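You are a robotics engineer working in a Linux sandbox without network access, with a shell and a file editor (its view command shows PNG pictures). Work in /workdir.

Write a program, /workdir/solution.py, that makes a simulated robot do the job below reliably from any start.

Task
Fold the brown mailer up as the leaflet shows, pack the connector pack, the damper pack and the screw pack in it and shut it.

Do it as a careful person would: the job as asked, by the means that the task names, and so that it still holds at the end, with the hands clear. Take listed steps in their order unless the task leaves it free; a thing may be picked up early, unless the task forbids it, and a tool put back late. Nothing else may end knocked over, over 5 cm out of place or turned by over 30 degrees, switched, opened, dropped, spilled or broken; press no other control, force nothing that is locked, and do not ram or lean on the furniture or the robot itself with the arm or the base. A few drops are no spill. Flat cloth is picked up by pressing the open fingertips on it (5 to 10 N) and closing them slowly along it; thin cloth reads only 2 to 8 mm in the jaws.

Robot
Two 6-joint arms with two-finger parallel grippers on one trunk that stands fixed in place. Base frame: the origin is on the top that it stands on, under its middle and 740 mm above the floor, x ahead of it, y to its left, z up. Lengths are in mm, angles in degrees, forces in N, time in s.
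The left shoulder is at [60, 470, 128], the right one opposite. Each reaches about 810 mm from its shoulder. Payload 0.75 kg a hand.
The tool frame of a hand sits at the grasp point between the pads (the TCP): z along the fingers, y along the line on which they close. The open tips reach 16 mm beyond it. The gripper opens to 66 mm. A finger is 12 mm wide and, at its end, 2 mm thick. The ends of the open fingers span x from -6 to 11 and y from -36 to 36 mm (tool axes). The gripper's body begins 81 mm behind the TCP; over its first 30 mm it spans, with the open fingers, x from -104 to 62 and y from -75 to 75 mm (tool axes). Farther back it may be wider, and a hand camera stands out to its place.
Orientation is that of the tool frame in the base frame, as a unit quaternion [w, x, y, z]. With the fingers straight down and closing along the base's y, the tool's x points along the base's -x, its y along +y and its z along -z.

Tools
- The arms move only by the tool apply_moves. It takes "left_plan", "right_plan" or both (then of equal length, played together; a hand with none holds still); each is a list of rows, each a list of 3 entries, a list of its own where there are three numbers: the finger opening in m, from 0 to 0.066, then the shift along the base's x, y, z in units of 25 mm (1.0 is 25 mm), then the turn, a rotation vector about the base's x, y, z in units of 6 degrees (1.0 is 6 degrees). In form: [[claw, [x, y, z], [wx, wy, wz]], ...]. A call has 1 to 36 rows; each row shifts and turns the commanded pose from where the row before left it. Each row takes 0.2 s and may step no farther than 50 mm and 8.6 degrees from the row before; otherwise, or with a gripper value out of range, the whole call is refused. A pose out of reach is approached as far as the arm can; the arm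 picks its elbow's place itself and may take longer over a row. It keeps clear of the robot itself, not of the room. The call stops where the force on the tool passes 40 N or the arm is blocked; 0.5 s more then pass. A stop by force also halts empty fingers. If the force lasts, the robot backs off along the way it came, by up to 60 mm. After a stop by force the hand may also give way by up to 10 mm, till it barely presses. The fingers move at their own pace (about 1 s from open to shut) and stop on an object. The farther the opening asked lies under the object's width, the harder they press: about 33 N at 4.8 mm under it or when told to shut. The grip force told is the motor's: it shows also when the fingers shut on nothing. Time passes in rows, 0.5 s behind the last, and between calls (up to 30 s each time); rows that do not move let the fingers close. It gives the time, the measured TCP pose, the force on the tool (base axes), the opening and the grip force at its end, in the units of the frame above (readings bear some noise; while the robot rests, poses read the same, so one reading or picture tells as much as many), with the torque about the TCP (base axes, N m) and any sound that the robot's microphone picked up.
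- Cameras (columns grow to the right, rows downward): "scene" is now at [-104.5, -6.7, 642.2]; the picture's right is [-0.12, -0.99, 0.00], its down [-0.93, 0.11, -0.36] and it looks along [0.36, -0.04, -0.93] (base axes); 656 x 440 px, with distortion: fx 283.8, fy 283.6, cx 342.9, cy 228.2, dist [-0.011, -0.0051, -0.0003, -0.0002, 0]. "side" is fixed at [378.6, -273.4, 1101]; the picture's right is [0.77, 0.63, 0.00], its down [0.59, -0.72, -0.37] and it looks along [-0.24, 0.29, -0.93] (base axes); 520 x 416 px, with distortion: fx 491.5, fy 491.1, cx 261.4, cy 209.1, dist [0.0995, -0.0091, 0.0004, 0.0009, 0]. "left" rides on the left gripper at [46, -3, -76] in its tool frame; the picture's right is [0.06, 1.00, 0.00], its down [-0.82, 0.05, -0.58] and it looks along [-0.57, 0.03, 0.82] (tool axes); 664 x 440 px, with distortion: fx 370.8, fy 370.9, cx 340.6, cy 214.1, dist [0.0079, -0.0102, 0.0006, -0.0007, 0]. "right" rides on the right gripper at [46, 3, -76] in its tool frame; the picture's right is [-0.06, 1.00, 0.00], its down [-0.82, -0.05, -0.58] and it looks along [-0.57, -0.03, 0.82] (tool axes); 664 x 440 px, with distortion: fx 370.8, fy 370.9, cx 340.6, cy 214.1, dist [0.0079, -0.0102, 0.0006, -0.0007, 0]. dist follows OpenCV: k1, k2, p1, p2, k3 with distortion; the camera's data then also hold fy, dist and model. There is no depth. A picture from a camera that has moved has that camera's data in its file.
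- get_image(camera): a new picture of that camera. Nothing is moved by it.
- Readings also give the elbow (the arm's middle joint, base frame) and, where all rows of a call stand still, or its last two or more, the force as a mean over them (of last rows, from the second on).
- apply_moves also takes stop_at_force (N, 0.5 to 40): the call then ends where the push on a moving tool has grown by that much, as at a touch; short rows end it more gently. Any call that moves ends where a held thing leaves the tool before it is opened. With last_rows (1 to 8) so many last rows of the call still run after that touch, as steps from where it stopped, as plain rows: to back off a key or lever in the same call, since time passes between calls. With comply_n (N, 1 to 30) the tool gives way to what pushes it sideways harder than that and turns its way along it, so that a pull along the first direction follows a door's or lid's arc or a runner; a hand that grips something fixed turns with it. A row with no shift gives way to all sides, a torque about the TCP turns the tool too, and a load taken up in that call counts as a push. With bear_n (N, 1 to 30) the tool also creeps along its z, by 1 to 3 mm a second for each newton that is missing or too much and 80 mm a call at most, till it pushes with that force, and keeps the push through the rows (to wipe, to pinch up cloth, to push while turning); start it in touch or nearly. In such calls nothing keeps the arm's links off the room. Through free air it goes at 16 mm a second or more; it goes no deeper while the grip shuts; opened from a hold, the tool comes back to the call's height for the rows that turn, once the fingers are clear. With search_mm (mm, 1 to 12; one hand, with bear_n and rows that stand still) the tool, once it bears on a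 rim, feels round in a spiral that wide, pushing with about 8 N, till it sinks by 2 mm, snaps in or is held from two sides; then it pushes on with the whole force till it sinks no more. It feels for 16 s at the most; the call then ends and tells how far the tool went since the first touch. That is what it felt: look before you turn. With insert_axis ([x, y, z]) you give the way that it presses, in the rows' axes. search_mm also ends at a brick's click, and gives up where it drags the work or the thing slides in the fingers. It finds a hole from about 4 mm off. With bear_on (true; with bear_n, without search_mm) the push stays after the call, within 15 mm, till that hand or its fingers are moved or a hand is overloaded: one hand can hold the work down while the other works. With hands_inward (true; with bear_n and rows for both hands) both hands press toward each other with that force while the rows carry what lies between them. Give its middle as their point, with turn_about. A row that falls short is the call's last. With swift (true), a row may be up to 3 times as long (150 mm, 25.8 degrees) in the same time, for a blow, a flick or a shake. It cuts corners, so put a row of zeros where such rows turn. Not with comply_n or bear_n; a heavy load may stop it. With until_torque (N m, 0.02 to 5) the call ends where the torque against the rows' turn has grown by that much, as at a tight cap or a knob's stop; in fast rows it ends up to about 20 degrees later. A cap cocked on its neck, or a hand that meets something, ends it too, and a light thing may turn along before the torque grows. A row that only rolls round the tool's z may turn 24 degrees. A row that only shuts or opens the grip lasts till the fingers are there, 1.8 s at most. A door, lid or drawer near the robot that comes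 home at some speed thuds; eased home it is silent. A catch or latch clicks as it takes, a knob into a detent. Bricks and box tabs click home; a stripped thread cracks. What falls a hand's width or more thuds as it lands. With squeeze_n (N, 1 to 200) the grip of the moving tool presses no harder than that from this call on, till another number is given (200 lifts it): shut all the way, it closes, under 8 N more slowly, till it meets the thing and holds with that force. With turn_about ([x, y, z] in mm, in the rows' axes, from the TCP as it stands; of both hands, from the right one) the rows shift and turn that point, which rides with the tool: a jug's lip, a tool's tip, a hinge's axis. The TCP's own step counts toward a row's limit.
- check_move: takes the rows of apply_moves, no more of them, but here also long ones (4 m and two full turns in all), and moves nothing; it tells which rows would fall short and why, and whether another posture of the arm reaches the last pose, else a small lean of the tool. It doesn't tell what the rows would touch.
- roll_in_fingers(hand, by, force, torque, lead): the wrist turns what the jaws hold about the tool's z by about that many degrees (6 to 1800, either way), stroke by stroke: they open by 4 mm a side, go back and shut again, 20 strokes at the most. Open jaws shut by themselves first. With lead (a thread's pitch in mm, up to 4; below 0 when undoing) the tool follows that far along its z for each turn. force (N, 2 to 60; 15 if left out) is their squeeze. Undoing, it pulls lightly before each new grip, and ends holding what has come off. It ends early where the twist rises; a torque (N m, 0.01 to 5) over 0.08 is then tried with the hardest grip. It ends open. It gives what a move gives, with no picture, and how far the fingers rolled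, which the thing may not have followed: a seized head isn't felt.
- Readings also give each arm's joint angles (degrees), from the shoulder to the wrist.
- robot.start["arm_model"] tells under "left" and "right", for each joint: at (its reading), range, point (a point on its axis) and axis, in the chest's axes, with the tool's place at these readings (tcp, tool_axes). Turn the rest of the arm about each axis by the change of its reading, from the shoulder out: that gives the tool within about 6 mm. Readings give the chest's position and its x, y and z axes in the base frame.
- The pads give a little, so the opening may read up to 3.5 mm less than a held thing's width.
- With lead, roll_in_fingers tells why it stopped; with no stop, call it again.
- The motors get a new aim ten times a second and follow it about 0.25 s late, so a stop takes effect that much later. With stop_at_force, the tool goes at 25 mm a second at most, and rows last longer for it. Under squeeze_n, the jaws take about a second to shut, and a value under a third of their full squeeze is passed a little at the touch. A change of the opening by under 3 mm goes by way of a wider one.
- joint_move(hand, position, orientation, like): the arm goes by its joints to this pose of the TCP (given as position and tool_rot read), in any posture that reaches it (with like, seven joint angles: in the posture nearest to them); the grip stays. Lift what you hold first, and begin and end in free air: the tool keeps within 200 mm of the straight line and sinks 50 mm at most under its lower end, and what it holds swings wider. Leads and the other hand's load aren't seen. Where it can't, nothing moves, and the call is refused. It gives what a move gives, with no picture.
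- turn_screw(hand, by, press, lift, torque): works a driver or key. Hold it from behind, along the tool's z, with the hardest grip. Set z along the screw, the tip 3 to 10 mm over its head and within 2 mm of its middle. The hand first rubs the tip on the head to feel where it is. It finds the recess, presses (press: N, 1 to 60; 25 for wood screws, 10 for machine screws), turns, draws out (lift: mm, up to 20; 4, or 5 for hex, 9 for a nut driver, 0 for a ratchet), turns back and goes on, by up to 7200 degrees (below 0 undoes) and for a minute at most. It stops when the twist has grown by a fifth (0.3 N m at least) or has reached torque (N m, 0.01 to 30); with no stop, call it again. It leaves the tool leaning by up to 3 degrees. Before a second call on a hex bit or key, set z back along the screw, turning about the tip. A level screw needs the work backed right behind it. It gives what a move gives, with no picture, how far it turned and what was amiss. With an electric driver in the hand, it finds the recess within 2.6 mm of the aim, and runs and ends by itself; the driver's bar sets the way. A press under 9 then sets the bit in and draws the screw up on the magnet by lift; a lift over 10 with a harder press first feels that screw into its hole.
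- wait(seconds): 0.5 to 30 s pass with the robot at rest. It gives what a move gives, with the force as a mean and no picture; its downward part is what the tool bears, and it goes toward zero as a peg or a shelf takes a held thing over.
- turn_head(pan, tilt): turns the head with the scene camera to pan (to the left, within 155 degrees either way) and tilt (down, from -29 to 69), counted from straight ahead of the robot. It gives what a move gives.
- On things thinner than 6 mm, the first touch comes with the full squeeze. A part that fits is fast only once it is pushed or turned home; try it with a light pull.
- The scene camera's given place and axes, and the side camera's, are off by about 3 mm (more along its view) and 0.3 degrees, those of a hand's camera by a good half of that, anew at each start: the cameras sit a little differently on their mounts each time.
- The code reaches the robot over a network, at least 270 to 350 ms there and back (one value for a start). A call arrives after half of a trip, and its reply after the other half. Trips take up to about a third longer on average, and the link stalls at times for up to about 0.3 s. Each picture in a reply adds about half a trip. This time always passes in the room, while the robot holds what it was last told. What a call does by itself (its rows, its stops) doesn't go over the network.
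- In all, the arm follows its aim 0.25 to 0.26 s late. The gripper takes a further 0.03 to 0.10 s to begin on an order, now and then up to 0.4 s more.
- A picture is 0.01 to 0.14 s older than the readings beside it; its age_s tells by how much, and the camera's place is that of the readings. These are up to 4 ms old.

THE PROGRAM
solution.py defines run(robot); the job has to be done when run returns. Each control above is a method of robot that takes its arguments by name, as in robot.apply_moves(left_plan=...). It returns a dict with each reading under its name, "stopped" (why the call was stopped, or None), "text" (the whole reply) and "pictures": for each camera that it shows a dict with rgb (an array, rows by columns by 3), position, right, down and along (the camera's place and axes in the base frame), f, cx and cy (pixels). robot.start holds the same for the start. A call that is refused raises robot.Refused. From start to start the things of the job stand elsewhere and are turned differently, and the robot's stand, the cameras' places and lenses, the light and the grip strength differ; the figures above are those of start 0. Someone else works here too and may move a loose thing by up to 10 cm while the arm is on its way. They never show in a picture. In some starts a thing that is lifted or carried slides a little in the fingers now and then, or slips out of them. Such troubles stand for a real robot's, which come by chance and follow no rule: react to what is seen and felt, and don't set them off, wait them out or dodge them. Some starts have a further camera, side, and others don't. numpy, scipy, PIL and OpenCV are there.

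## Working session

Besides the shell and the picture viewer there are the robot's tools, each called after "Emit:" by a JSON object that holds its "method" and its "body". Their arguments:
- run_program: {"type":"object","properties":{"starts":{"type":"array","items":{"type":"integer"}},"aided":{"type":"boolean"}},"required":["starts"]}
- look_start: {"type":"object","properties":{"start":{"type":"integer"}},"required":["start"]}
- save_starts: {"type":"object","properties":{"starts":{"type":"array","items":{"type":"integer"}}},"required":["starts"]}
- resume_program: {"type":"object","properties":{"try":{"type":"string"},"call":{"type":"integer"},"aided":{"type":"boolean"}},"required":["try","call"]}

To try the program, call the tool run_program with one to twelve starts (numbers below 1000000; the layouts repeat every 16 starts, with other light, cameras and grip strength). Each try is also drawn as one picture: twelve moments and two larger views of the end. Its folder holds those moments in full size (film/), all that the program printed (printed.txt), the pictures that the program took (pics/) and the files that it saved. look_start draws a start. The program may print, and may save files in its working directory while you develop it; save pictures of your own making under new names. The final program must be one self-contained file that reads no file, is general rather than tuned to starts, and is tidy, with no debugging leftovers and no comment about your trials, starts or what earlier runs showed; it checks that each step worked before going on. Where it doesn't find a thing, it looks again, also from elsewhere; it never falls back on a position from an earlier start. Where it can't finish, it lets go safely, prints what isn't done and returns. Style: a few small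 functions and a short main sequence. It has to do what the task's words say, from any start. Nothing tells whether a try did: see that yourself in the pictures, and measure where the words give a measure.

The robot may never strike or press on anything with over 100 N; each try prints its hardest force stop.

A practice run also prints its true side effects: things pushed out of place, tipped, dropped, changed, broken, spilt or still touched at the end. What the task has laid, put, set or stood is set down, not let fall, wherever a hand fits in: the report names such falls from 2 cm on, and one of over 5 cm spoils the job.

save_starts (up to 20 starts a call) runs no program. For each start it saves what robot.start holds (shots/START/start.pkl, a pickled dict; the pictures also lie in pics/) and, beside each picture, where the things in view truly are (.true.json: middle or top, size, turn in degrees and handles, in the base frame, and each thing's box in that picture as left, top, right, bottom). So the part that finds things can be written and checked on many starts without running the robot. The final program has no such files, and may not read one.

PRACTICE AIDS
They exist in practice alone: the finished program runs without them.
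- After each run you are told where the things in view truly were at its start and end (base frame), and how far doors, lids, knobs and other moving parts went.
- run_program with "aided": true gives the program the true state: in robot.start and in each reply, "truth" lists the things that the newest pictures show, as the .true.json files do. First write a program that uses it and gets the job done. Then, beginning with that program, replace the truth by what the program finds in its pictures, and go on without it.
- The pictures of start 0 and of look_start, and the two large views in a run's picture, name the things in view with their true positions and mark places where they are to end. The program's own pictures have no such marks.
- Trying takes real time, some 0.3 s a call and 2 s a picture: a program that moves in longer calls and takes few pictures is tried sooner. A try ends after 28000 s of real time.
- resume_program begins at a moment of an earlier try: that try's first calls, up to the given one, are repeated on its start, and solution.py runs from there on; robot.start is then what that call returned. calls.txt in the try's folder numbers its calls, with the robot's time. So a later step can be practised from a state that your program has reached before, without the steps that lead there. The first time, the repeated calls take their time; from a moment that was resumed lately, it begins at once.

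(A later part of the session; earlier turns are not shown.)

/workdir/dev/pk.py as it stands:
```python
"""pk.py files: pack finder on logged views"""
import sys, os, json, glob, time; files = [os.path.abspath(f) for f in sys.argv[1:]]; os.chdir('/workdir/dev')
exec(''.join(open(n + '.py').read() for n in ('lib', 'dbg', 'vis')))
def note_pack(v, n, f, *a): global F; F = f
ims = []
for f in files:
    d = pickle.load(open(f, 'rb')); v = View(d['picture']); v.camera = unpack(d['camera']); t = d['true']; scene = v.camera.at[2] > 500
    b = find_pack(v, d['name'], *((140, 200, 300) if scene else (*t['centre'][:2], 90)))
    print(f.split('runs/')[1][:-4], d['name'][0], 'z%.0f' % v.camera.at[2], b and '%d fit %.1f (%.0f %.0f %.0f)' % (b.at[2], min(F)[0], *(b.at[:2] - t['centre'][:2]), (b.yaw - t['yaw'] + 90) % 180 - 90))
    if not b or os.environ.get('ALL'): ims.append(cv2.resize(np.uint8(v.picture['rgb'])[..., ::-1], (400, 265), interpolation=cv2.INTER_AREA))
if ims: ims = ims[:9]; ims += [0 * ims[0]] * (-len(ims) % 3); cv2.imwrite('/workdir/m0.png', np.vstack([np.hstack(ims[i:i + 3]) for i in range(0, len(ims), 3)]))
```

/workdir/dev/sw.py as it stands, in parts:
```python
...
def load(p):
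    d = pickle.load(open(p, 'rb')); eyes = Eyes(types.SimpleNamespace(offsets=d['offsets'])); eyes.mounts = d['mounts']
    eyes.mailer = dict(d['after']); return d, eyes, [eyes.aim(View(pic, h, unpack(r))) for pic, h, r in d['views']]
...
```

```bash
cd /workdir/runs; grep -E "  pack " 035_start0/log.txt 035_start15/log.txt 037_start15/log.txt 037_start2/log.txt| cut -c1-120 | head -30; python3 -c "
import pickle;print({k:v['board'] for k,v in pickle.load(open('../dev/layouts.pkl','rb')).items()})"; python3 ../dev/pk.py 046_start21/pk*.pkl 046_start24/pk*.pkl | awk '{printf "%s | ", $0} NR%2==0{print ""}'
```

```text
035_start0/log.txt:  pack 1 connector scene true 107,291,28/103/0 fit 1.3 floor 12 err -1 -6 -0
035_start0/log.txt:  pack 2 connector left true 107,291,28/103/0 None
035_start0/log.txt:  pack 3 connector scene true 107,291,28/103/0 fit 1.5 floor 1 err 3 -1 -0
035_start0/log.txt:  pack 4 connector left true 107,291,28/103/0 None
035_start0/log.txt:  pack 5 connector scene true 107,291,28/103/0 fit 1.4 floor 12 err -1 -6 -0
035_start0/log.txt:  pack 6 connector left true 107,291,28/103/0 None
035_start0/log.txt:  pack 7 connector scene true 107,291,28/103/0 fit 1.4 floor 12 err -1 -6 -0
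035_start0/log.txt:  pack 8 connector left true 107,291,28/103/0 None
035_start0/log.txt:  pack 9 connector scene true 107,291,28/103/0 fit 1.4 floor 1 err 3 -1 -0
035_start0/log.txt:  pack 10 connector left true 107,291,28/103/0 None
035_start0/log.txt:  pack 11 connector scene true 107,291,28/103/0 fit 1.3 floor 12 err -1 -6 -0
035_start0/log.txt:  pack 12 connector left true 107,291,28/103/0 None
035_start0/log.txt:  pack 13 connector scene true 107,291,28/103/0 fit 1.5 floor 12 err -1 -6 -0
035_start0/log.txt:  pack 14 connector left true 107,291,28/103/0 None
035_start0/log.txt:  pack 15 connector scene true 107,291,28/103/0 fit 1.5 floor 1 err 3 -1 -0
035_start0/log.txt:  pack 16 connector left true 107,291,28/103/0 None
035_start15/log.txt:  pack 1 connector scene true 207,286,28/98/0 fit 1.6 floor 1 err 10 1 -0
035_start15/log.txt:  pack 2 connector left true 207,286,28/98/0 None
035_start15/log.txt:  pack 3 connector scene true 207,286,28/98/0 fit 1.6 floor 1 err 10 1 -0
035_start15/log.txt:  pack 4 connector left true 207,286,28/98/0 None
035_start15/log.txt:  pack 5 connector scene true 207,286,28/98/0 fit 1.6 floor 1 err 10 1 -0
035_start15/log.txt:  pack 6 connector left true 207,286,28/98/0 None
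035_start15/log.txt:  pack 7 connector scene true 207,286,28/98/0 fit 1.7 floor 1 err 10 1 -0
035_start15/log.txt:  pack 8 connector left true 207,286,28/98/0 None
035_start15/log.txt:  pack 9 connector scene true 207,286,28/98/0 fit 1.4 floor 1 err 10 1 -0
035_start15/log.txt:  pack 10 connector left true 207,286,28/98/0 None
035_start15/log.txt:  pack 11 connector scene true 207,286,28/98/0 fit 1.3 floor 1 err 10 1 -0
035_start15/log.txt:  pack 12 connector left true 207,286,28/98/0 None
035_start15/log.txt:  pack 13 connector scene true 207,286,28/98/0 fit 1.7 floor 1 err 10 1 -0
035_start15/log.txt:  pack 14 connector left true 207,286,28/98/0 None
{0: (104.0, 290.0, 104.0), 1: (138.0, 334.0, 87.0), 2: (113.0, 255.0, 107.0), 3: (123.0, 268.0, 100.0), 4: (133.0, 288.0, 96.0), 5: (132.0, 282.0, 86.0), 6: (127.0, 284.0, 85.0), 7: (127.0, 287.0, 87.0), 8: (120.0, 303.0, 84.0), 9: (138.0, 306.0, 82.0), 10: (155.0, 262.0, 87.0), 11: (97.0, 315.0, 90.0), 12: (117.0, 282.0, 122.0), 13: (145.0, 280.0, 109.0), 14: (124.0, 289.0, 119.0), 15: (204.0, 285.0, 99.0)}
046_start21/pk01 c z645 12 fit 1.7 (-8 -3 0) | 046_start21/pk02 c z215 12 fit 7.1 (-11 -1 0) | 
046_start21/pk03 c z160 12 fit 12.7 (-9 -1 -0) | 046_start21/pk04 c z189 1 fit 6.6 (-11 2 1) | 
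046_start21/pk05 d z645 1 fit 2.3 (-4 3 0) | 046_start21/pk06 d z196 12 fit 3.6 (-10 -2 0) | 
046_start21/pk07 d z151 None | 046_start21/pk08 d z645 1 fit 2.3 (-4 3 0) | 
046_start21/pk09 d z195 12 fit 3.5 (-10 -1 0) | 046_start21/pk10 d z141 None | 
046_start21/pk11 d z151 None | 046_start21/pk12 d z645 1 fit 2.3 (-4 3 0) | 
046_start21/pk13 d z194 1 fit 4.3 (-10 -8 0) | 046_start21/pk14 d z150 None | 
046_start21/pk15 d z645 12 fit 1.8 (-10 -2 0) | 046_start21/pk16 d z206 12 fit 2.7 (-10 -1 0) | 
046_start21/pk17 d z645 12 fit 2.5 (-10 -2 0) | 046_start21/pk18 d z206 12 fit 1.9 (-10 -1 0) | 
046_start21/pk19 d z150 None | 046_start21/pk20 d z193 1 fit 6.2 (-11 1 -0) | 
046_start21/pk21 s z645 12 fit 2.6 (-7 -3 -0) | 046_start21/pk22 s z204 12 fit 5.5 (-7 -3 -0) | 
046_start21/pk23 s z149 12 fit 3.1 (-8 -2 1) | 046_start21/pk24 s z189 1 fit 3.7 (-10 -1 -0) | 
046_start24/pk01 c z647 12 fit 1.2 (0 -2 1) | 046_start24/pk02 c z214 12 fit 5.2 (-2 1 1) | 
046_start24/pk03 c z158 12 fit 8.8 (-1 -1 5) | 046_start24/pk04 c z184 1 fit 4.9 (1 3 1) | 
046_start24/pk05 d z647 1 fit 1.2 (6 4 0) | 046_start24/pk06 d z192 12 fit 4.5 (0 1 0) | 
046_start24/pk07 d z146 None | 046_start24/pk08 d z647 1 fit 1.8 (6 4 0) | 
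046_start24/pk09 d z192 12 fit 4.1 (-0 1 1) | 046_start24/pk10 d z147 None | 
046_start24/pk11 d z188 1 fit 6.8 (2 1 0) | 046_start24/pk12 s z647 12 fit 3.0 (2 -3 1) | 
046_start24/pk13 s z200 12 fit 4.5 (2 0 1) | 046_start24/pk14 s z143 12 fit 3.6 (2 0 1) | 
046_start24/pk15 s z184 12 fit 4.1 (6 0 0) | 
```

View /workdir/m0.png

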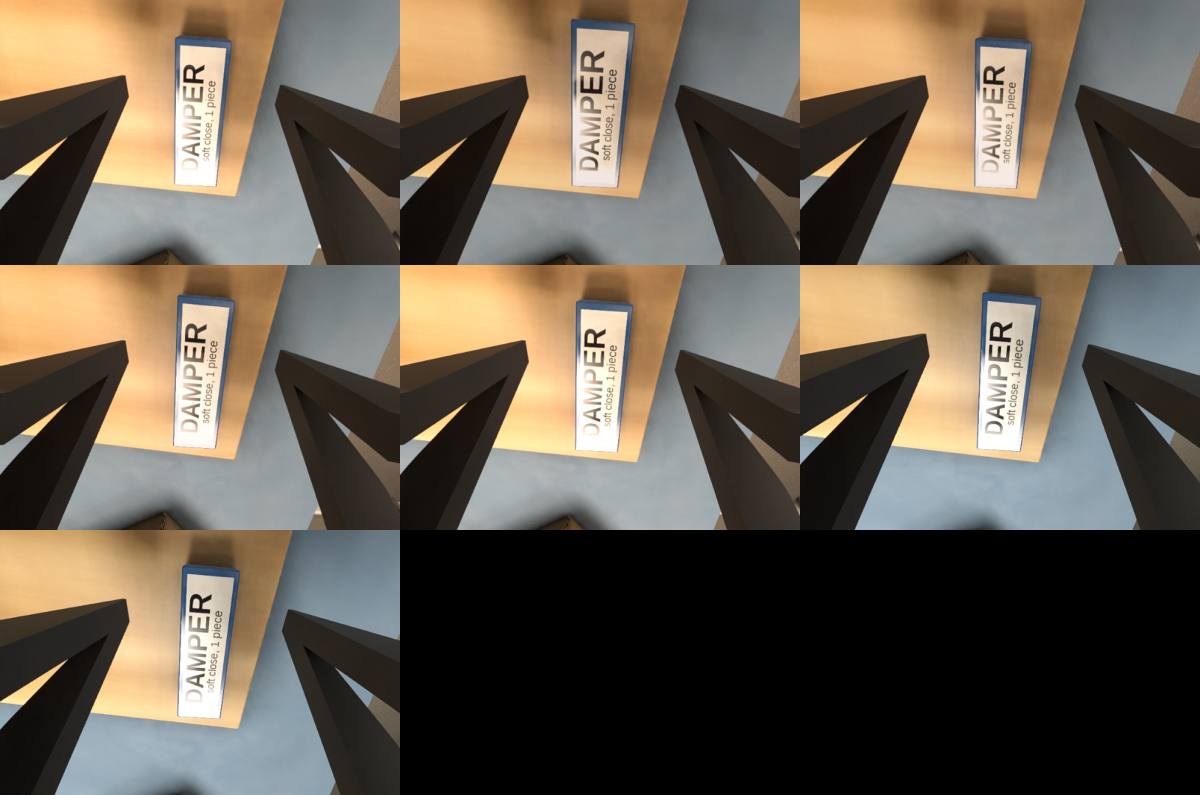

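```bash
cd /workdir/dev && wc -l lib.py vis.py steps.py && cat lib.py
```

```text
  179 lib.py
  281 vis.py
  368 steps.py
  828 total
import re
from contextlib import suppress

import cv2
import numpy as np
from scipy.optimize import least_squares
from scipy.spatial.transform import Rotation as Rot

L, R = 1, -1
NAME = {L: 'left', R: 'right'}
TIP = np.array([4., 0, 16])
PLAY = np.array([.12, .5, .43, .24, .22, .2])


class Trouble(Exception):
    """A step did not work."""


def expect(fact, problem):
    if not fact:
        raise Trouble(problem)


def vec(*v): return np.array(v, float)
def cos(a): return np.cos(np.radians(a))
def sin(a): return np.sin(np.radians(a))
def euler(axes, angles): return Rot.from_euler(axes, angles, degrees=True)
def at_most(length, v): return v * length / max(length, np.linalg.norm(v))
def flat(x, y, yaw): return Frame(vec(x, y, 0), euler('z', yaw))


class Frame:
    """A place and axes; for a hand, those of its fingertips, with the gap between them."""

    def __init__(self, at, rot, gap=0):
        self.at, self.rot, self.gap = at, rot, gap

    @property
    def yaw(self): return np.degrees(np.arctan2(*self.rot.apply([1, 0, 0])[1::-1]))
    def world(self, p): return self.at + self.rot.apply(p)
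    def local(self, p): return self.rot.inv().apply(p - self.at)
    def shifted(self, x=0, y=0, z=0): return Frame(self.at + (x, y, z), self.rot, self.gap)
    def back(self, by): return Frame(self.world((0, 0, -by)), self.rot, self.gap)
    def opened(self, gap): return Frame(self.at, self.rot, gap)
    def carry(self, other): return Frame(self.world(other.at), self.rot * other.rot, other.gap)
    def relative(self, other): return Frame(self.local(other.at), self.rot.inv() * other.rot, other.gap)

    def hinged(self, point, axis, angle):
        rot = self.rot * Rot.from_rotvec(vec(*axis) * angle, degrees=True)
        return Frame(self.world(point) - rot.apply(point), rot)

    def hand(self, p, heading, pitch, roll=0, gap=0, side=L):
        """A hand's pose in this frame; with no roll the jaws close sideways. Side R mirrors it."""
        return self.carry(Frame(vec(*p) * (1, side, 1), euler('ZYZ', [side * heading, 90 + pitch, side * roll]), gap))


def shoulder(h): return vec(60, 470 * h, 128)


def forward(h, q):
    fore = euler('ZY', [q[0], q[1] + q[2]])
    tool = fore * euler('ZYZ', q[3:])
    elbow = shoulder(h) + euler('ZY', q[:2]).apply([60, 0, 300])
    return Frame(elbow + fore.apply([0, 0, 300]) + tool.apply(TIP + (0, 0, 199.7)), tool)


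def joints(h, pose):
    wrist = pose.world(-TIP - (0, 0, 199.7)) - shoulder(h)
    span, upper, crank = min(np.linalg.norm(wrist), 605), np.hypot(60, 300), np.arctan2(60, 300)
    waist = np.arctan2(wrist[1], wrist[0])
    lean = np.arctan2(np.hypot(*wrist[:2]), wrist[2]) - np.arccos((upper ** 2 + span ** 2 - 300 ** 2) / (2 * upper * span))
    bend = np.arccos((span ** 2 - upper ** 2 - 300 ** 2) / (600 * upper))
    hand = (Rot.from_euler('ZY', [waist, lean + bend]).inv() * pose.rot).as_euler('ZYZ')
    return np.degrees(np.r_[waist, lean - crank, bend + crank, hand])


def droop(q):
    """By how many degrees each joint gives way under the arm's own weight."""
    _, a, b, c, d, _ = (q + np.eye(7, 6)).T
    height = 486 * cos(a) - 97 * sin(a) + (351 + 100 * cos(d)) * cos(a + b) - 100 * sin(a + b) * sin(d) * cos(c)
    return (height[6] - height[:6]) * (0, .092, .068, .266, .139, 0)


def with_offsets(h, pose, offsets):
    q = joints(h, pose)
    moved = forward(h, q + offsets)
    return Frame(pose.at + moved.at - forward(h, q).at, moved.rot, pose.gap)


def between(h, start, end, n):
    """n steps from start to end: the tips go straight, the wrist turns by its joints."""
    turns = np.linspace(joints(h, start), joints(h, end), n + 1)
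    places = np.linspace([*start.at, start.gap], [*end.at, end.gap], n + 1)
    return [Frame(p[:3], forward(h, q).rot, p[3]) for p, q in zip(places, turns)]


def rows_needed(h, start, end, step):
    way = between(h, start, end, 6)
    swing = 6 * max(np.degrees((b.rot * a.rot.inv()).magnitude()) for a, b in zip(way, way[1:]))
    return int(max(swing / 7.8, np.linalg.norm(end.at - start.at) / step, abs(end.gap - start.gap) / 13)) + 1


class Arms:
    """Moves the hands through poses, allowing for the joints' offsets, droop and friction."""

    def __init__(self, robot):
        self.robot, self.now, self.clicks = robot, robot.start, 0
        self.offsets = {h: np.zeros(6) for h in NAME}
        self.goal = {h: self.reading(h) for h in NAME}
        self.restart()

    def restart(self):
        """At the start and after a stop, the robot's aim is where the hands are."""
        self.lead = {h: np.zeros(6) for h in NAME}
        self.goal = {h: self.pose(h).opened(self.goal[h].gap) for h in NAME}
        self.sent = {h: with_offsets(h, self.reading(h), -droop(joints(h, self.reading(h)))) for h in NAME}

    def reading(self, h):
        rot = Rot.from_quat(np.roll(self.now[NAME[h] + '_tool_rot'], -1))
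        return Frame(self.now[NAME[h] + '_position'] + rot.apply(TIP), rot, self.now[NAME[h] + '_finger_gap'])

    def pose(self, h): return with_offsets(h, self.reading(h), self.offsets[h])
    def force(self, h): return vec(*self.now[NAME[h] + '_wrist_force'])

    def row(self, h, pose):
        q = joints(h, pose)
        self.lead[h] = np.clip(self.lead[h] + 2 * (q - joints(h, self.goal[h])), -PLAY, PLAY)
        old, new = self.sent[h], with_offsets(h, pose, self.lead[h] - droop(q) - self.offsets[h])
        shift = at_most(49, new.world(-TIP) - old.world(-TIP))
        turn = at_most(8.5, (new.rot * old.rot.inv()).as_rotvec(degrees=True))
        rot = Rot.from_rotvec(turn, degrees=True) * old.rot
        self.sent[h], self.goal[h] = Frame(old.world(-TIP) + shift + rot.apply(TIP), rot), pose
        note_joints(h, joints(h, new))  # DBG
        return [float(np.clip(pose.gap, 0, 66)) / 1000, (shift / 25).tolist(), (turn / 6).tolist()]

    def move(self, paths, step=40, rest=0, loose=False, **options):
        """Leads each hand through its poses, step mm a row, then stands still for rest rows.

        With loose, the fingers only guide the work, and the move goes on where it slides out of them."""
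        moved = list(paths)  # DBG
        paths = {h: [self.goal[h], *np.ravel(paths.get(h, []))] for h in NAME}
        poses = []
        for k in range(max(map(len, paths.values())) - 1):
            legs = {h: (p[min(k, len(p) - 1)], p[min(k + 1, len(p) - 1)]) for h, p in paths.items()}
            n = max(rows_needed(h, *leg, step) for h, leg in legs.items())
            poses += zip(*[between(h, *leg, n)[1:] for h, leg in legs.items()])
        poses += poses[-1:] * rest
        while poses:
            plans = {NAME[h] + '_plan': [self.row(h, p[i]) for p in poses[:36]] for i, h in enumerate(paths)}
            self.now = self.robot.apply_moves(**plans, **options)
            note(self, moved)  # DBG
            self.clicks += self.now['text'].count('click')
            if self.now['stopped'] or 'out of reach' in self.now['text']:
                self.restart()
                slid = re.search(r'row (\d+).*left the tool', self.now['text'])
                expect(loose and slid, self.now['stopped'] or 'a pose is out of reach')
                poses = poses[int(slid[1]) - 1:]
            else:
                poses = poses[36:]

    def settle(self):
        """Gives the robot the hands' aims outright, which clears what stops have added to them."""
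        for h, aim in self.sent.items():
            with suppress(self.robot.Refused):
                self.now = self.robot.joint_move(hand=NAME[h], position=aim.world(-TIP).tolist(), like=self.now[NAME[h] + '_joint angles'],
                                                 orientation=np.roll(aim.rot.as_quat(), 1).tolist())

    def pinch(self, *hands):
        self.move({h: self.goal[h].opened(0) for h in hands}, rest=2)
        expect(all(1 < self.reading(h).gap < 9 for h in hands), 'the card is not between the fingers')

    def press(self, h, force, way=vec(0, 0, -1)):
        """Shifts the aim that way until the hand presses with about that force."""
        for _ in range(8):
            short = force + self.force(h) @ way
            if short < 2:
                return
            self.move({h: self.goal[h].shifted(*way * np.clip(short * .4, 2, 5))})
        raise Trouble('the hand found nothing to press on')
```

```bash
cd /workdir/dev && cat vis.py
```

```text
def blank():
    """The mailer's panels, name: (parent, point on the crease, its axis, clockwise outline), as they lie flat."""
    def both(half): return half + [(x, -y) for x, y in half[::-1]]
    panels = {'base': (None, None, None, both([(-59.2, 98.2), (59.2, 98.2)])),
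              'front': ('base', (59.2, 0), (0, -1), both([(59.2, 95), (121.5, 95)])),
              'back': ('base', (-59.2, 0), (0, 1), both([(-122, 95), (-59.2, 95)])),
              'lid': ('back', (-122, 0), (0, 1), both([(-235, 87), (-122, 87)])),
              'tuck': ('lid', (-235, 0), (0, 1), both([(-291, 62), (-285, 75), (-272, 81), (-235, 81)]))}
    ear = [(61.1, 95), (61.1, 149), (104, 149), (118, 124), (119, 95)]
    for h in NAME:
        for name, parent, y, outline in (
                ('front ear', 'front', 95, ear), ('back ear', 'back', 95, [(-x, y) for x, y in ear[::-1]]),
                ('outer', 'base', 98.2, [(-60, 98.2), (-60, 161.4), (60, 161.4), (60, 98.2)]),
                ('top', ('outer', h), 161.4, [(-56, 161.4), (-56, 168.2), (56, 168.2), (56, 161.4)]),
                ('inner', ('top', h), 168.2, [(-56, 168.2), (-53, 229.5), (53, 229.5), (56, 168.2)]),
                ('wing', 'lid', 87, [(-229, 87), (-210, 140), (-172, 140), (-152, 130), (-135, 113), (-126, 97), (-125, 87)])):
            panels[name, h] = (parent, (0, h * y), (h, 0), [(x, h * y) for x, y in outline[::h]])
    return panels


PANELS = blank()
PANS = (0, 35, -35)


def folded(box, angles):
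    """For each panel, the frame that takes it from the flat blank to where it is at these crease angles."""
    frames = {'base': box}
    for name, (parent, point, axis, _) in PANELS.items():
        if parent:
            frames[name] = frames[parent].hinged((*point, 1.5), (*axis, 0), angles[name]) if angles.get(name) else frames[parent]
    return frames


def rim(outline):
    """Points along an outline, and the outward normals there."""
    points, normals = [], []
    for a, b in zip(outline, outline[1:] + outline[:1]):
        side = vec(*b, 0) - (*a, 0)
        n = max(1, int(np.linalg.norm(side) / 5))
        points += [(*a, 1.5) + side * (i + .5) / n for i in range(n)]
        normals += [vec(-side[1], side[0], 0) / np.linalg.norm(side)] * n
    return np.array(points), np.array(normals)


RIMS = {name: rim(panel[3]) for name, panel in PANELS.items()}


def sample(image, px):
    found = cv2.remap(image, np.float32(px).reshape(len(px), -1, 2), None, cv2.INTER_LINEAR, borderMode=cv2.BORDER_REPLICATE)
    return found.reshape(px.shape[:-1] + image.shape[2:])


class View:
    """A picture with its camera."""

    def __init__(self, picture, hand=None, reading=None):
        self.hand, self.reading = hand, reading
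        self.picture = picture  # DBG
        self.told = self.camera = Frame(vec(*picture['position']), Rot.from_matrix(np.transpose([picture[k] for k in ('right', 'down', 'along')])))
        self.focal, self.middle = vec(picture['f'], picture.get('fy', picture['f'])), vec(picture['cx'], picture['cy'])
        self.dist = picture.get('dist', [0] * 5)
        self.rgb = cv2.GaussianBlur(np.float32(picture['rgb']), (0, 0), .8)
        self.warmth = (self.rgb[..., 0] - self.rgb[..., 2]) / (self.rgb.sum(2) + 30)
        bright = self.rgb.max(2)
        dark = cv2.morphologyEx(np.uint8((bright < .42 * np.percentile(bright, 90)) & (abs(self.warmth) < .1)), cv2.MORPH_OPEN, np.ones((5, 5)))
        self.dark = np.float32(cv2.dilate(dark, np.ones((9, 9))))

    def pixels(self, points):
        p = (points - self.camera.at) @ self.camera.rot.as_matrix()
        x, y = np.moveaxis(p[..., :2] / np.maximum(p[..., 2:], 5), -1, 0)
        k1, k2, p1, p2, k3 = self.dist
        r = np.minimum(x * x + y * y, 2.5)
        k = 1 + k1 * r + k2 * r ** 2 + k3 * r ** 3 + 2 * p1 * y + 2 * p2 * x
        return np.stack([x * k + p2 * r, y * k + p1 * r], -1) * self.focal + self.middle

    def shows(self, px):
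        """Which of these pixels are in the picture and not on one of the robot's dark limbs."""
        return np.all((px > 2) & (px < vec(*self.dark.shape[::-1]) - 3), -1) & (sample(self.dark, px) < .1)

    def silhouette(self, frames):
        mask = np.zeros_like(self.dark)
        for name, frame in frames.items():
            corners = frame.world([(*p, z) for p in PANELS[name][3] for z in (0, 3)])
            cv2.fillConvexPoly(mask, cv2.convexHull(np.int32(self.pixels(corners).round())), 1)
        return mask

    def contour(self, frames, reach):
        """Per panel: its points on the model's silhouette, their pixels, the outward direction and reach (mm) in pixels."""
        mask = self.silhouette(frames)
        for name, frame in frames.items():
            points, normals = RIMS[name]
            eye = frame.local(self.camera.at) - points
            points = points - np.outer(np.sign(eye[:, 2] * (eye * normals).sum(1)), (0, 0, 1.5))
            px = self.pixels(frame.world(points))
            out = (self.pixels(frame.world(points + np.cross(normals, (0, 0, 1)))) - px) @ [[0, -1], [1, 0]] * np.sign(eye[:, 2:])
            out /= np.linalg.norm(out, axis=1, keepdims=True) + 1e-9
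            span = np.clip(reach * self.focal[0] / np.linalg.norm(eye, axis=1, keepdims=True), 2, 60)
            good = (sample(mask, px + 3 * out) + sample(mask, px + (span + 2) * out) < .1) & self.shows(px)
            if good.any():
                yield name, points[good], px[good], out[good], span[good]

    def step(self, px, out):
        """How much warmer the colour is on the inner side of these pixels than on the outer."""
        return sample(self.warmth, px - out) - sample(self.warmth, px + out)

    def matches(self, frames, reach):
        """Pairs the model's silhouette with the card's edge near it."""
        for name, points, px, out, span in self.contour(frames, reach):
            probes = px + np.multiply.outer(np.linspace(-1, 1, 41), out * span)
            drop = self.step(probes, 1.5 * out)
            edge = probes[drop.argmax(0), np.arange(len(px))]
            good = (drop.max(0) > .045) & self.shows(edge)
            if good.any():
                yield self, name, points[good], edge[good], (out / span)[good]

    def agreement(self, frames):
        """The share of the model's silhouette that lies on an edge of the card."""
        steps = [self.step(px, 2 * out) for _, _, px, out, _ in self.contour(frames, 2)]
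        return np.mean(np.concatenate(steps + [np.zeros(10)]) > .045)


class Eyes:
    """Keeps a model of the mailer, and of the errors of joints and cameras, fitted to pictures."""

    def __init__(self, arms):
        self.arms, self.pan, self.edge = arms, None, None
        self.mounts = {h: np.zeros(6) for h in (L, R, None)}
        self.mailer = {**dict.fromkeys(PANELS, 0.), 'place': vec(180, -40, 0)}

    @property
    def box(self): return flat(*self.mailer['place'])

    @box.setter
    def box(self, frame): self.mailer['place'] = vec(*frame.at[:2], frame.yaw)

    def look(self, h=None, pan=0):
        """A view from a hand or, with none, from the head."""
        if pan != self.pan:
            self.pan = pan
            self.arms.robot.turn_head(pan=pan, tilt=63)
        name = NAME.get(h, 'scene')
        return self.aim(View(self.arms.robot.get_image(camera=name)['pictures'][name], h, h and self.arms.reading(h)))

    def aim(self, view):
        h, camera = view.hand, view.told
        if h:
            camera = with_offsets(h, view.reading, self.arms.offsets[h]).carry(view.reading.relative(camera))
        view.camera = camera.carry(Frame(self.mounts[h][:3], Rot.from_rotvec(self.mounts[h][3:], degrees=True)))
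        return view

    def fit(self, views, free, reaches=(16, 12, 8, 6, 4, 3, 2, 2)):
        """Adjusts free, a list of (dict, key, spread), to the pictures."""
        starts = [np.copy(store[key]) for store, key, _ in free]
        x = np.zeros(sum(s.size for s in starts))

        def adopt(x):
            for (store, key, spread), start, part in zip(free, starts, np.split(x, np.cumsum([s.size for s in starts]))):
                store[key] = start + spread * part.reshape(start.shape)
            for view in views:
                self.aim(view)
            return folded(self.box, self.mailer)

        def misses(x):
            frames = adopt(x)
            return 4 * np.concatenate([((view.pixels(frames[name].world(points)) - edge) * out).sum(1)
                                       for view, name, points, edge, out in pairs])
        for reach in reaches:
            frames = adopt(x)
            pairs = [pair for view in views for pair in view.matches(frames, reach)]
            if not pairs:
                break
            miss = misses(x)
            slopes = np.array([misses(x + .01 * unit) - miss for unit in np.eye(len(x))]) / .01
            change = np.zeros_like(x)
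            for _ in range(8):
                weighted = slopes * .3 / (1 + (miss + change @ slopes) ** 2)
                change = -np.linalg.solve(weighted @ slopes.T + np.eye(len(x)), weighted @ miss + x)
            x = x + change
        adopt(x)

    def calibrate(self, views):
        free = [(self.mailer, 'place', vec(8, 8, 2)), (self.mounts, None, vec(3, 3, 5, .3, .3, .3))]
        for h in NAME:
            free += [(self.arms.offsets, h, vec(1, 1, 1, 3, 3, 3)), (self.mounts, h, vec(2, 2, 3, .2, .2, .2))]
        self.fit(views, free, (25, 20, 14, 10, 6, 4, 2, 1.5, 1.5))

    def search(self, view, far=160, turn=60):
        """Puts the model where its silhouette suits the picture best, within far mm and turn degrees."""
        shifts = np.arange(-far, far + 1, 8)
        grid = np.array([(x, y, 0) for x in shifts for y in shifts])
        best = []
        for yaw in np.arange(-turn, turn + 1, 4):
            place = self.mailer['place'] + (0, 0, yaw)
            frames = folded(flat(*place), self.mailer)
            steps = [view.step(view.pixels(frames[name].world(points[::3]) + grid[:, None]), 4 * out[::3])
                     for name, points, _, out, _ in view.contour(frames, 8)]
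            score = np.clip(np.hstack(steps), -.15, .15).mean(1)
            best.append((score.max(), *place + grid[score.argmax()]))
        self.mailer['place'] = vec(*max(best)[1:])

    def score(self, views, angles={}):
        frames = folded(self.box, {**self.mailer, **angles})
        return sum(view.agreement(frames) for view in views)

    def sweep(self, views, crease):
        """Tries the crease at all angles, and takes one that suits the pictures clearly better."""
        score, angle = max((self.score(views, {crease: a}), a) for a in range(-14, 110, 7))
        if score > self.score(views) + .04:
            self.mailer[crease] = angle

    def locate(self, hands, *creases):
        """Measures where the mailer is and how far these creases are bent, with the head's and these hands' cameras."""
        free = [(self.mailer, 'place', vec(10, 10, 3))] + [(self.mailer, c, 15) for c in creases]
        expected = dict(self.mailer)
        for tries, pan in enumerate((0, *PANS)):
            views = [self.look(h, pan) for h in (None, *hands)]
            if tries:
                self.search(views[0])
            self.fit(views, free)
            for crease in creases:
                self.sweep(views, crease)
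            self.fit(views, free, (6, 4, 3, 2))
            note_fit(self, views, creases, expected)  # DBG
            if self.score(views[:1]) > .7 - .05 * tries:
                return self.box
            self.mailer.update(expected)
        raise Trouble('the mailer is not to be seen')

    def confirm(self, hands, crease, angle, *others):
        """Checks that a crease has stayed bent to about that angle."""
        self.mailer[crease] = angle
        self.locate(hands, *others, crease)
        expect(self.mailer[crease] > angle / 2, 'the crease has not stayed bent')
        return self.box


def table_edge(view):
    """The x at which the table's colour ends."""
    xs = np.arange(220, 520)
    profile = np.percentile(sample(view.warmth, view.pixels(vec(*[[(x, y, 0) for y in range(-350, 200, 5)] for x in xs]))), 15, axis=1)
    return xs[4 + np.argmax(profile[8:] - profile[:-8])]


PACKS = {'connector': (70, 52, 32), 'damper': (90, 28, 22), 'screw': (60, 40, 20)}
HUES = {'connector': (-.6, .8, -.2), 'damper': (-.7, 0, .7), 'screw': (.1, .03, -.13)}


def labels(image, length, width):
    """The white rectangles of about that size in an image, each with its misfit."""
    white = 2 * image.min(2) - image.max(2)
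    for level in range(12, 220, 6):
        for blob in cv2.findContours(np.uint8(white > level), cv2.RETR_LIST, cv2.CHAIN_APPROX_SIMPLE)[0]:
            middle, (a, b), yaw = cv2.minAreaRect(blob)
            a, b, yaw = (a, b, yaw) if a > b else (b, a, yaw + 90)
            misfit = abs(a - length) + abs(b - width) + 50 * (1 - cv2.contourArea(cv2.convexHull(blob)) / (a * b + 1))
            if misfit < 14:
                yield misfit, middle, vec(a, b), yaw


def frame_colour(image, middle, size, yaw):
    """The name of the pack whose colour frames this label."""
    def patch(margin):
        corners = np.int32(cv2.boxPoints((middle, tuple(size + margin), yaw)).round())
        return cv2.fillConvexPoly(np.zeros(image.shape[:2], np.uint8), corners, 1) > 0
    frame, label = (c / (c.sum(1, keepdims=True) + 30) for c in (image[patch(5) & ~patch(0)], image[patch(-4)]))
    return max(HUES, key=lambda name: np.percentile((frame - label.mean(0)) @ HUES[name], 75))


def find_pack(view, name, x, y, far):
    """Where a pack lies within far mm of (x, y), on the board or lower down; None if it is not seen."""
    rows, columns = np.mgrid[-far:far, -far:far]
    found = []
    for floor in (12, 1):
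        length, width, height = PACKS[name]
        top = sample(view.rgb, view.pixels(np.dstack([x + columns, y + rows, np.full(rows.shape, floor + height)])))
        found += [(misfit, *middle, yaw % 180 - 180, floor) for misfit, middle, size, yaw in labels(top, .93 * length, .83 * width)
                  if frame_colour(top, middle, size, yaw) == name]
    note_pack(view, name, found, x - far, y - far)  # DBG
    return flat(*min(found)[1:4]).shifted(x - far, y - far, min(found)[4]) if found else None
```

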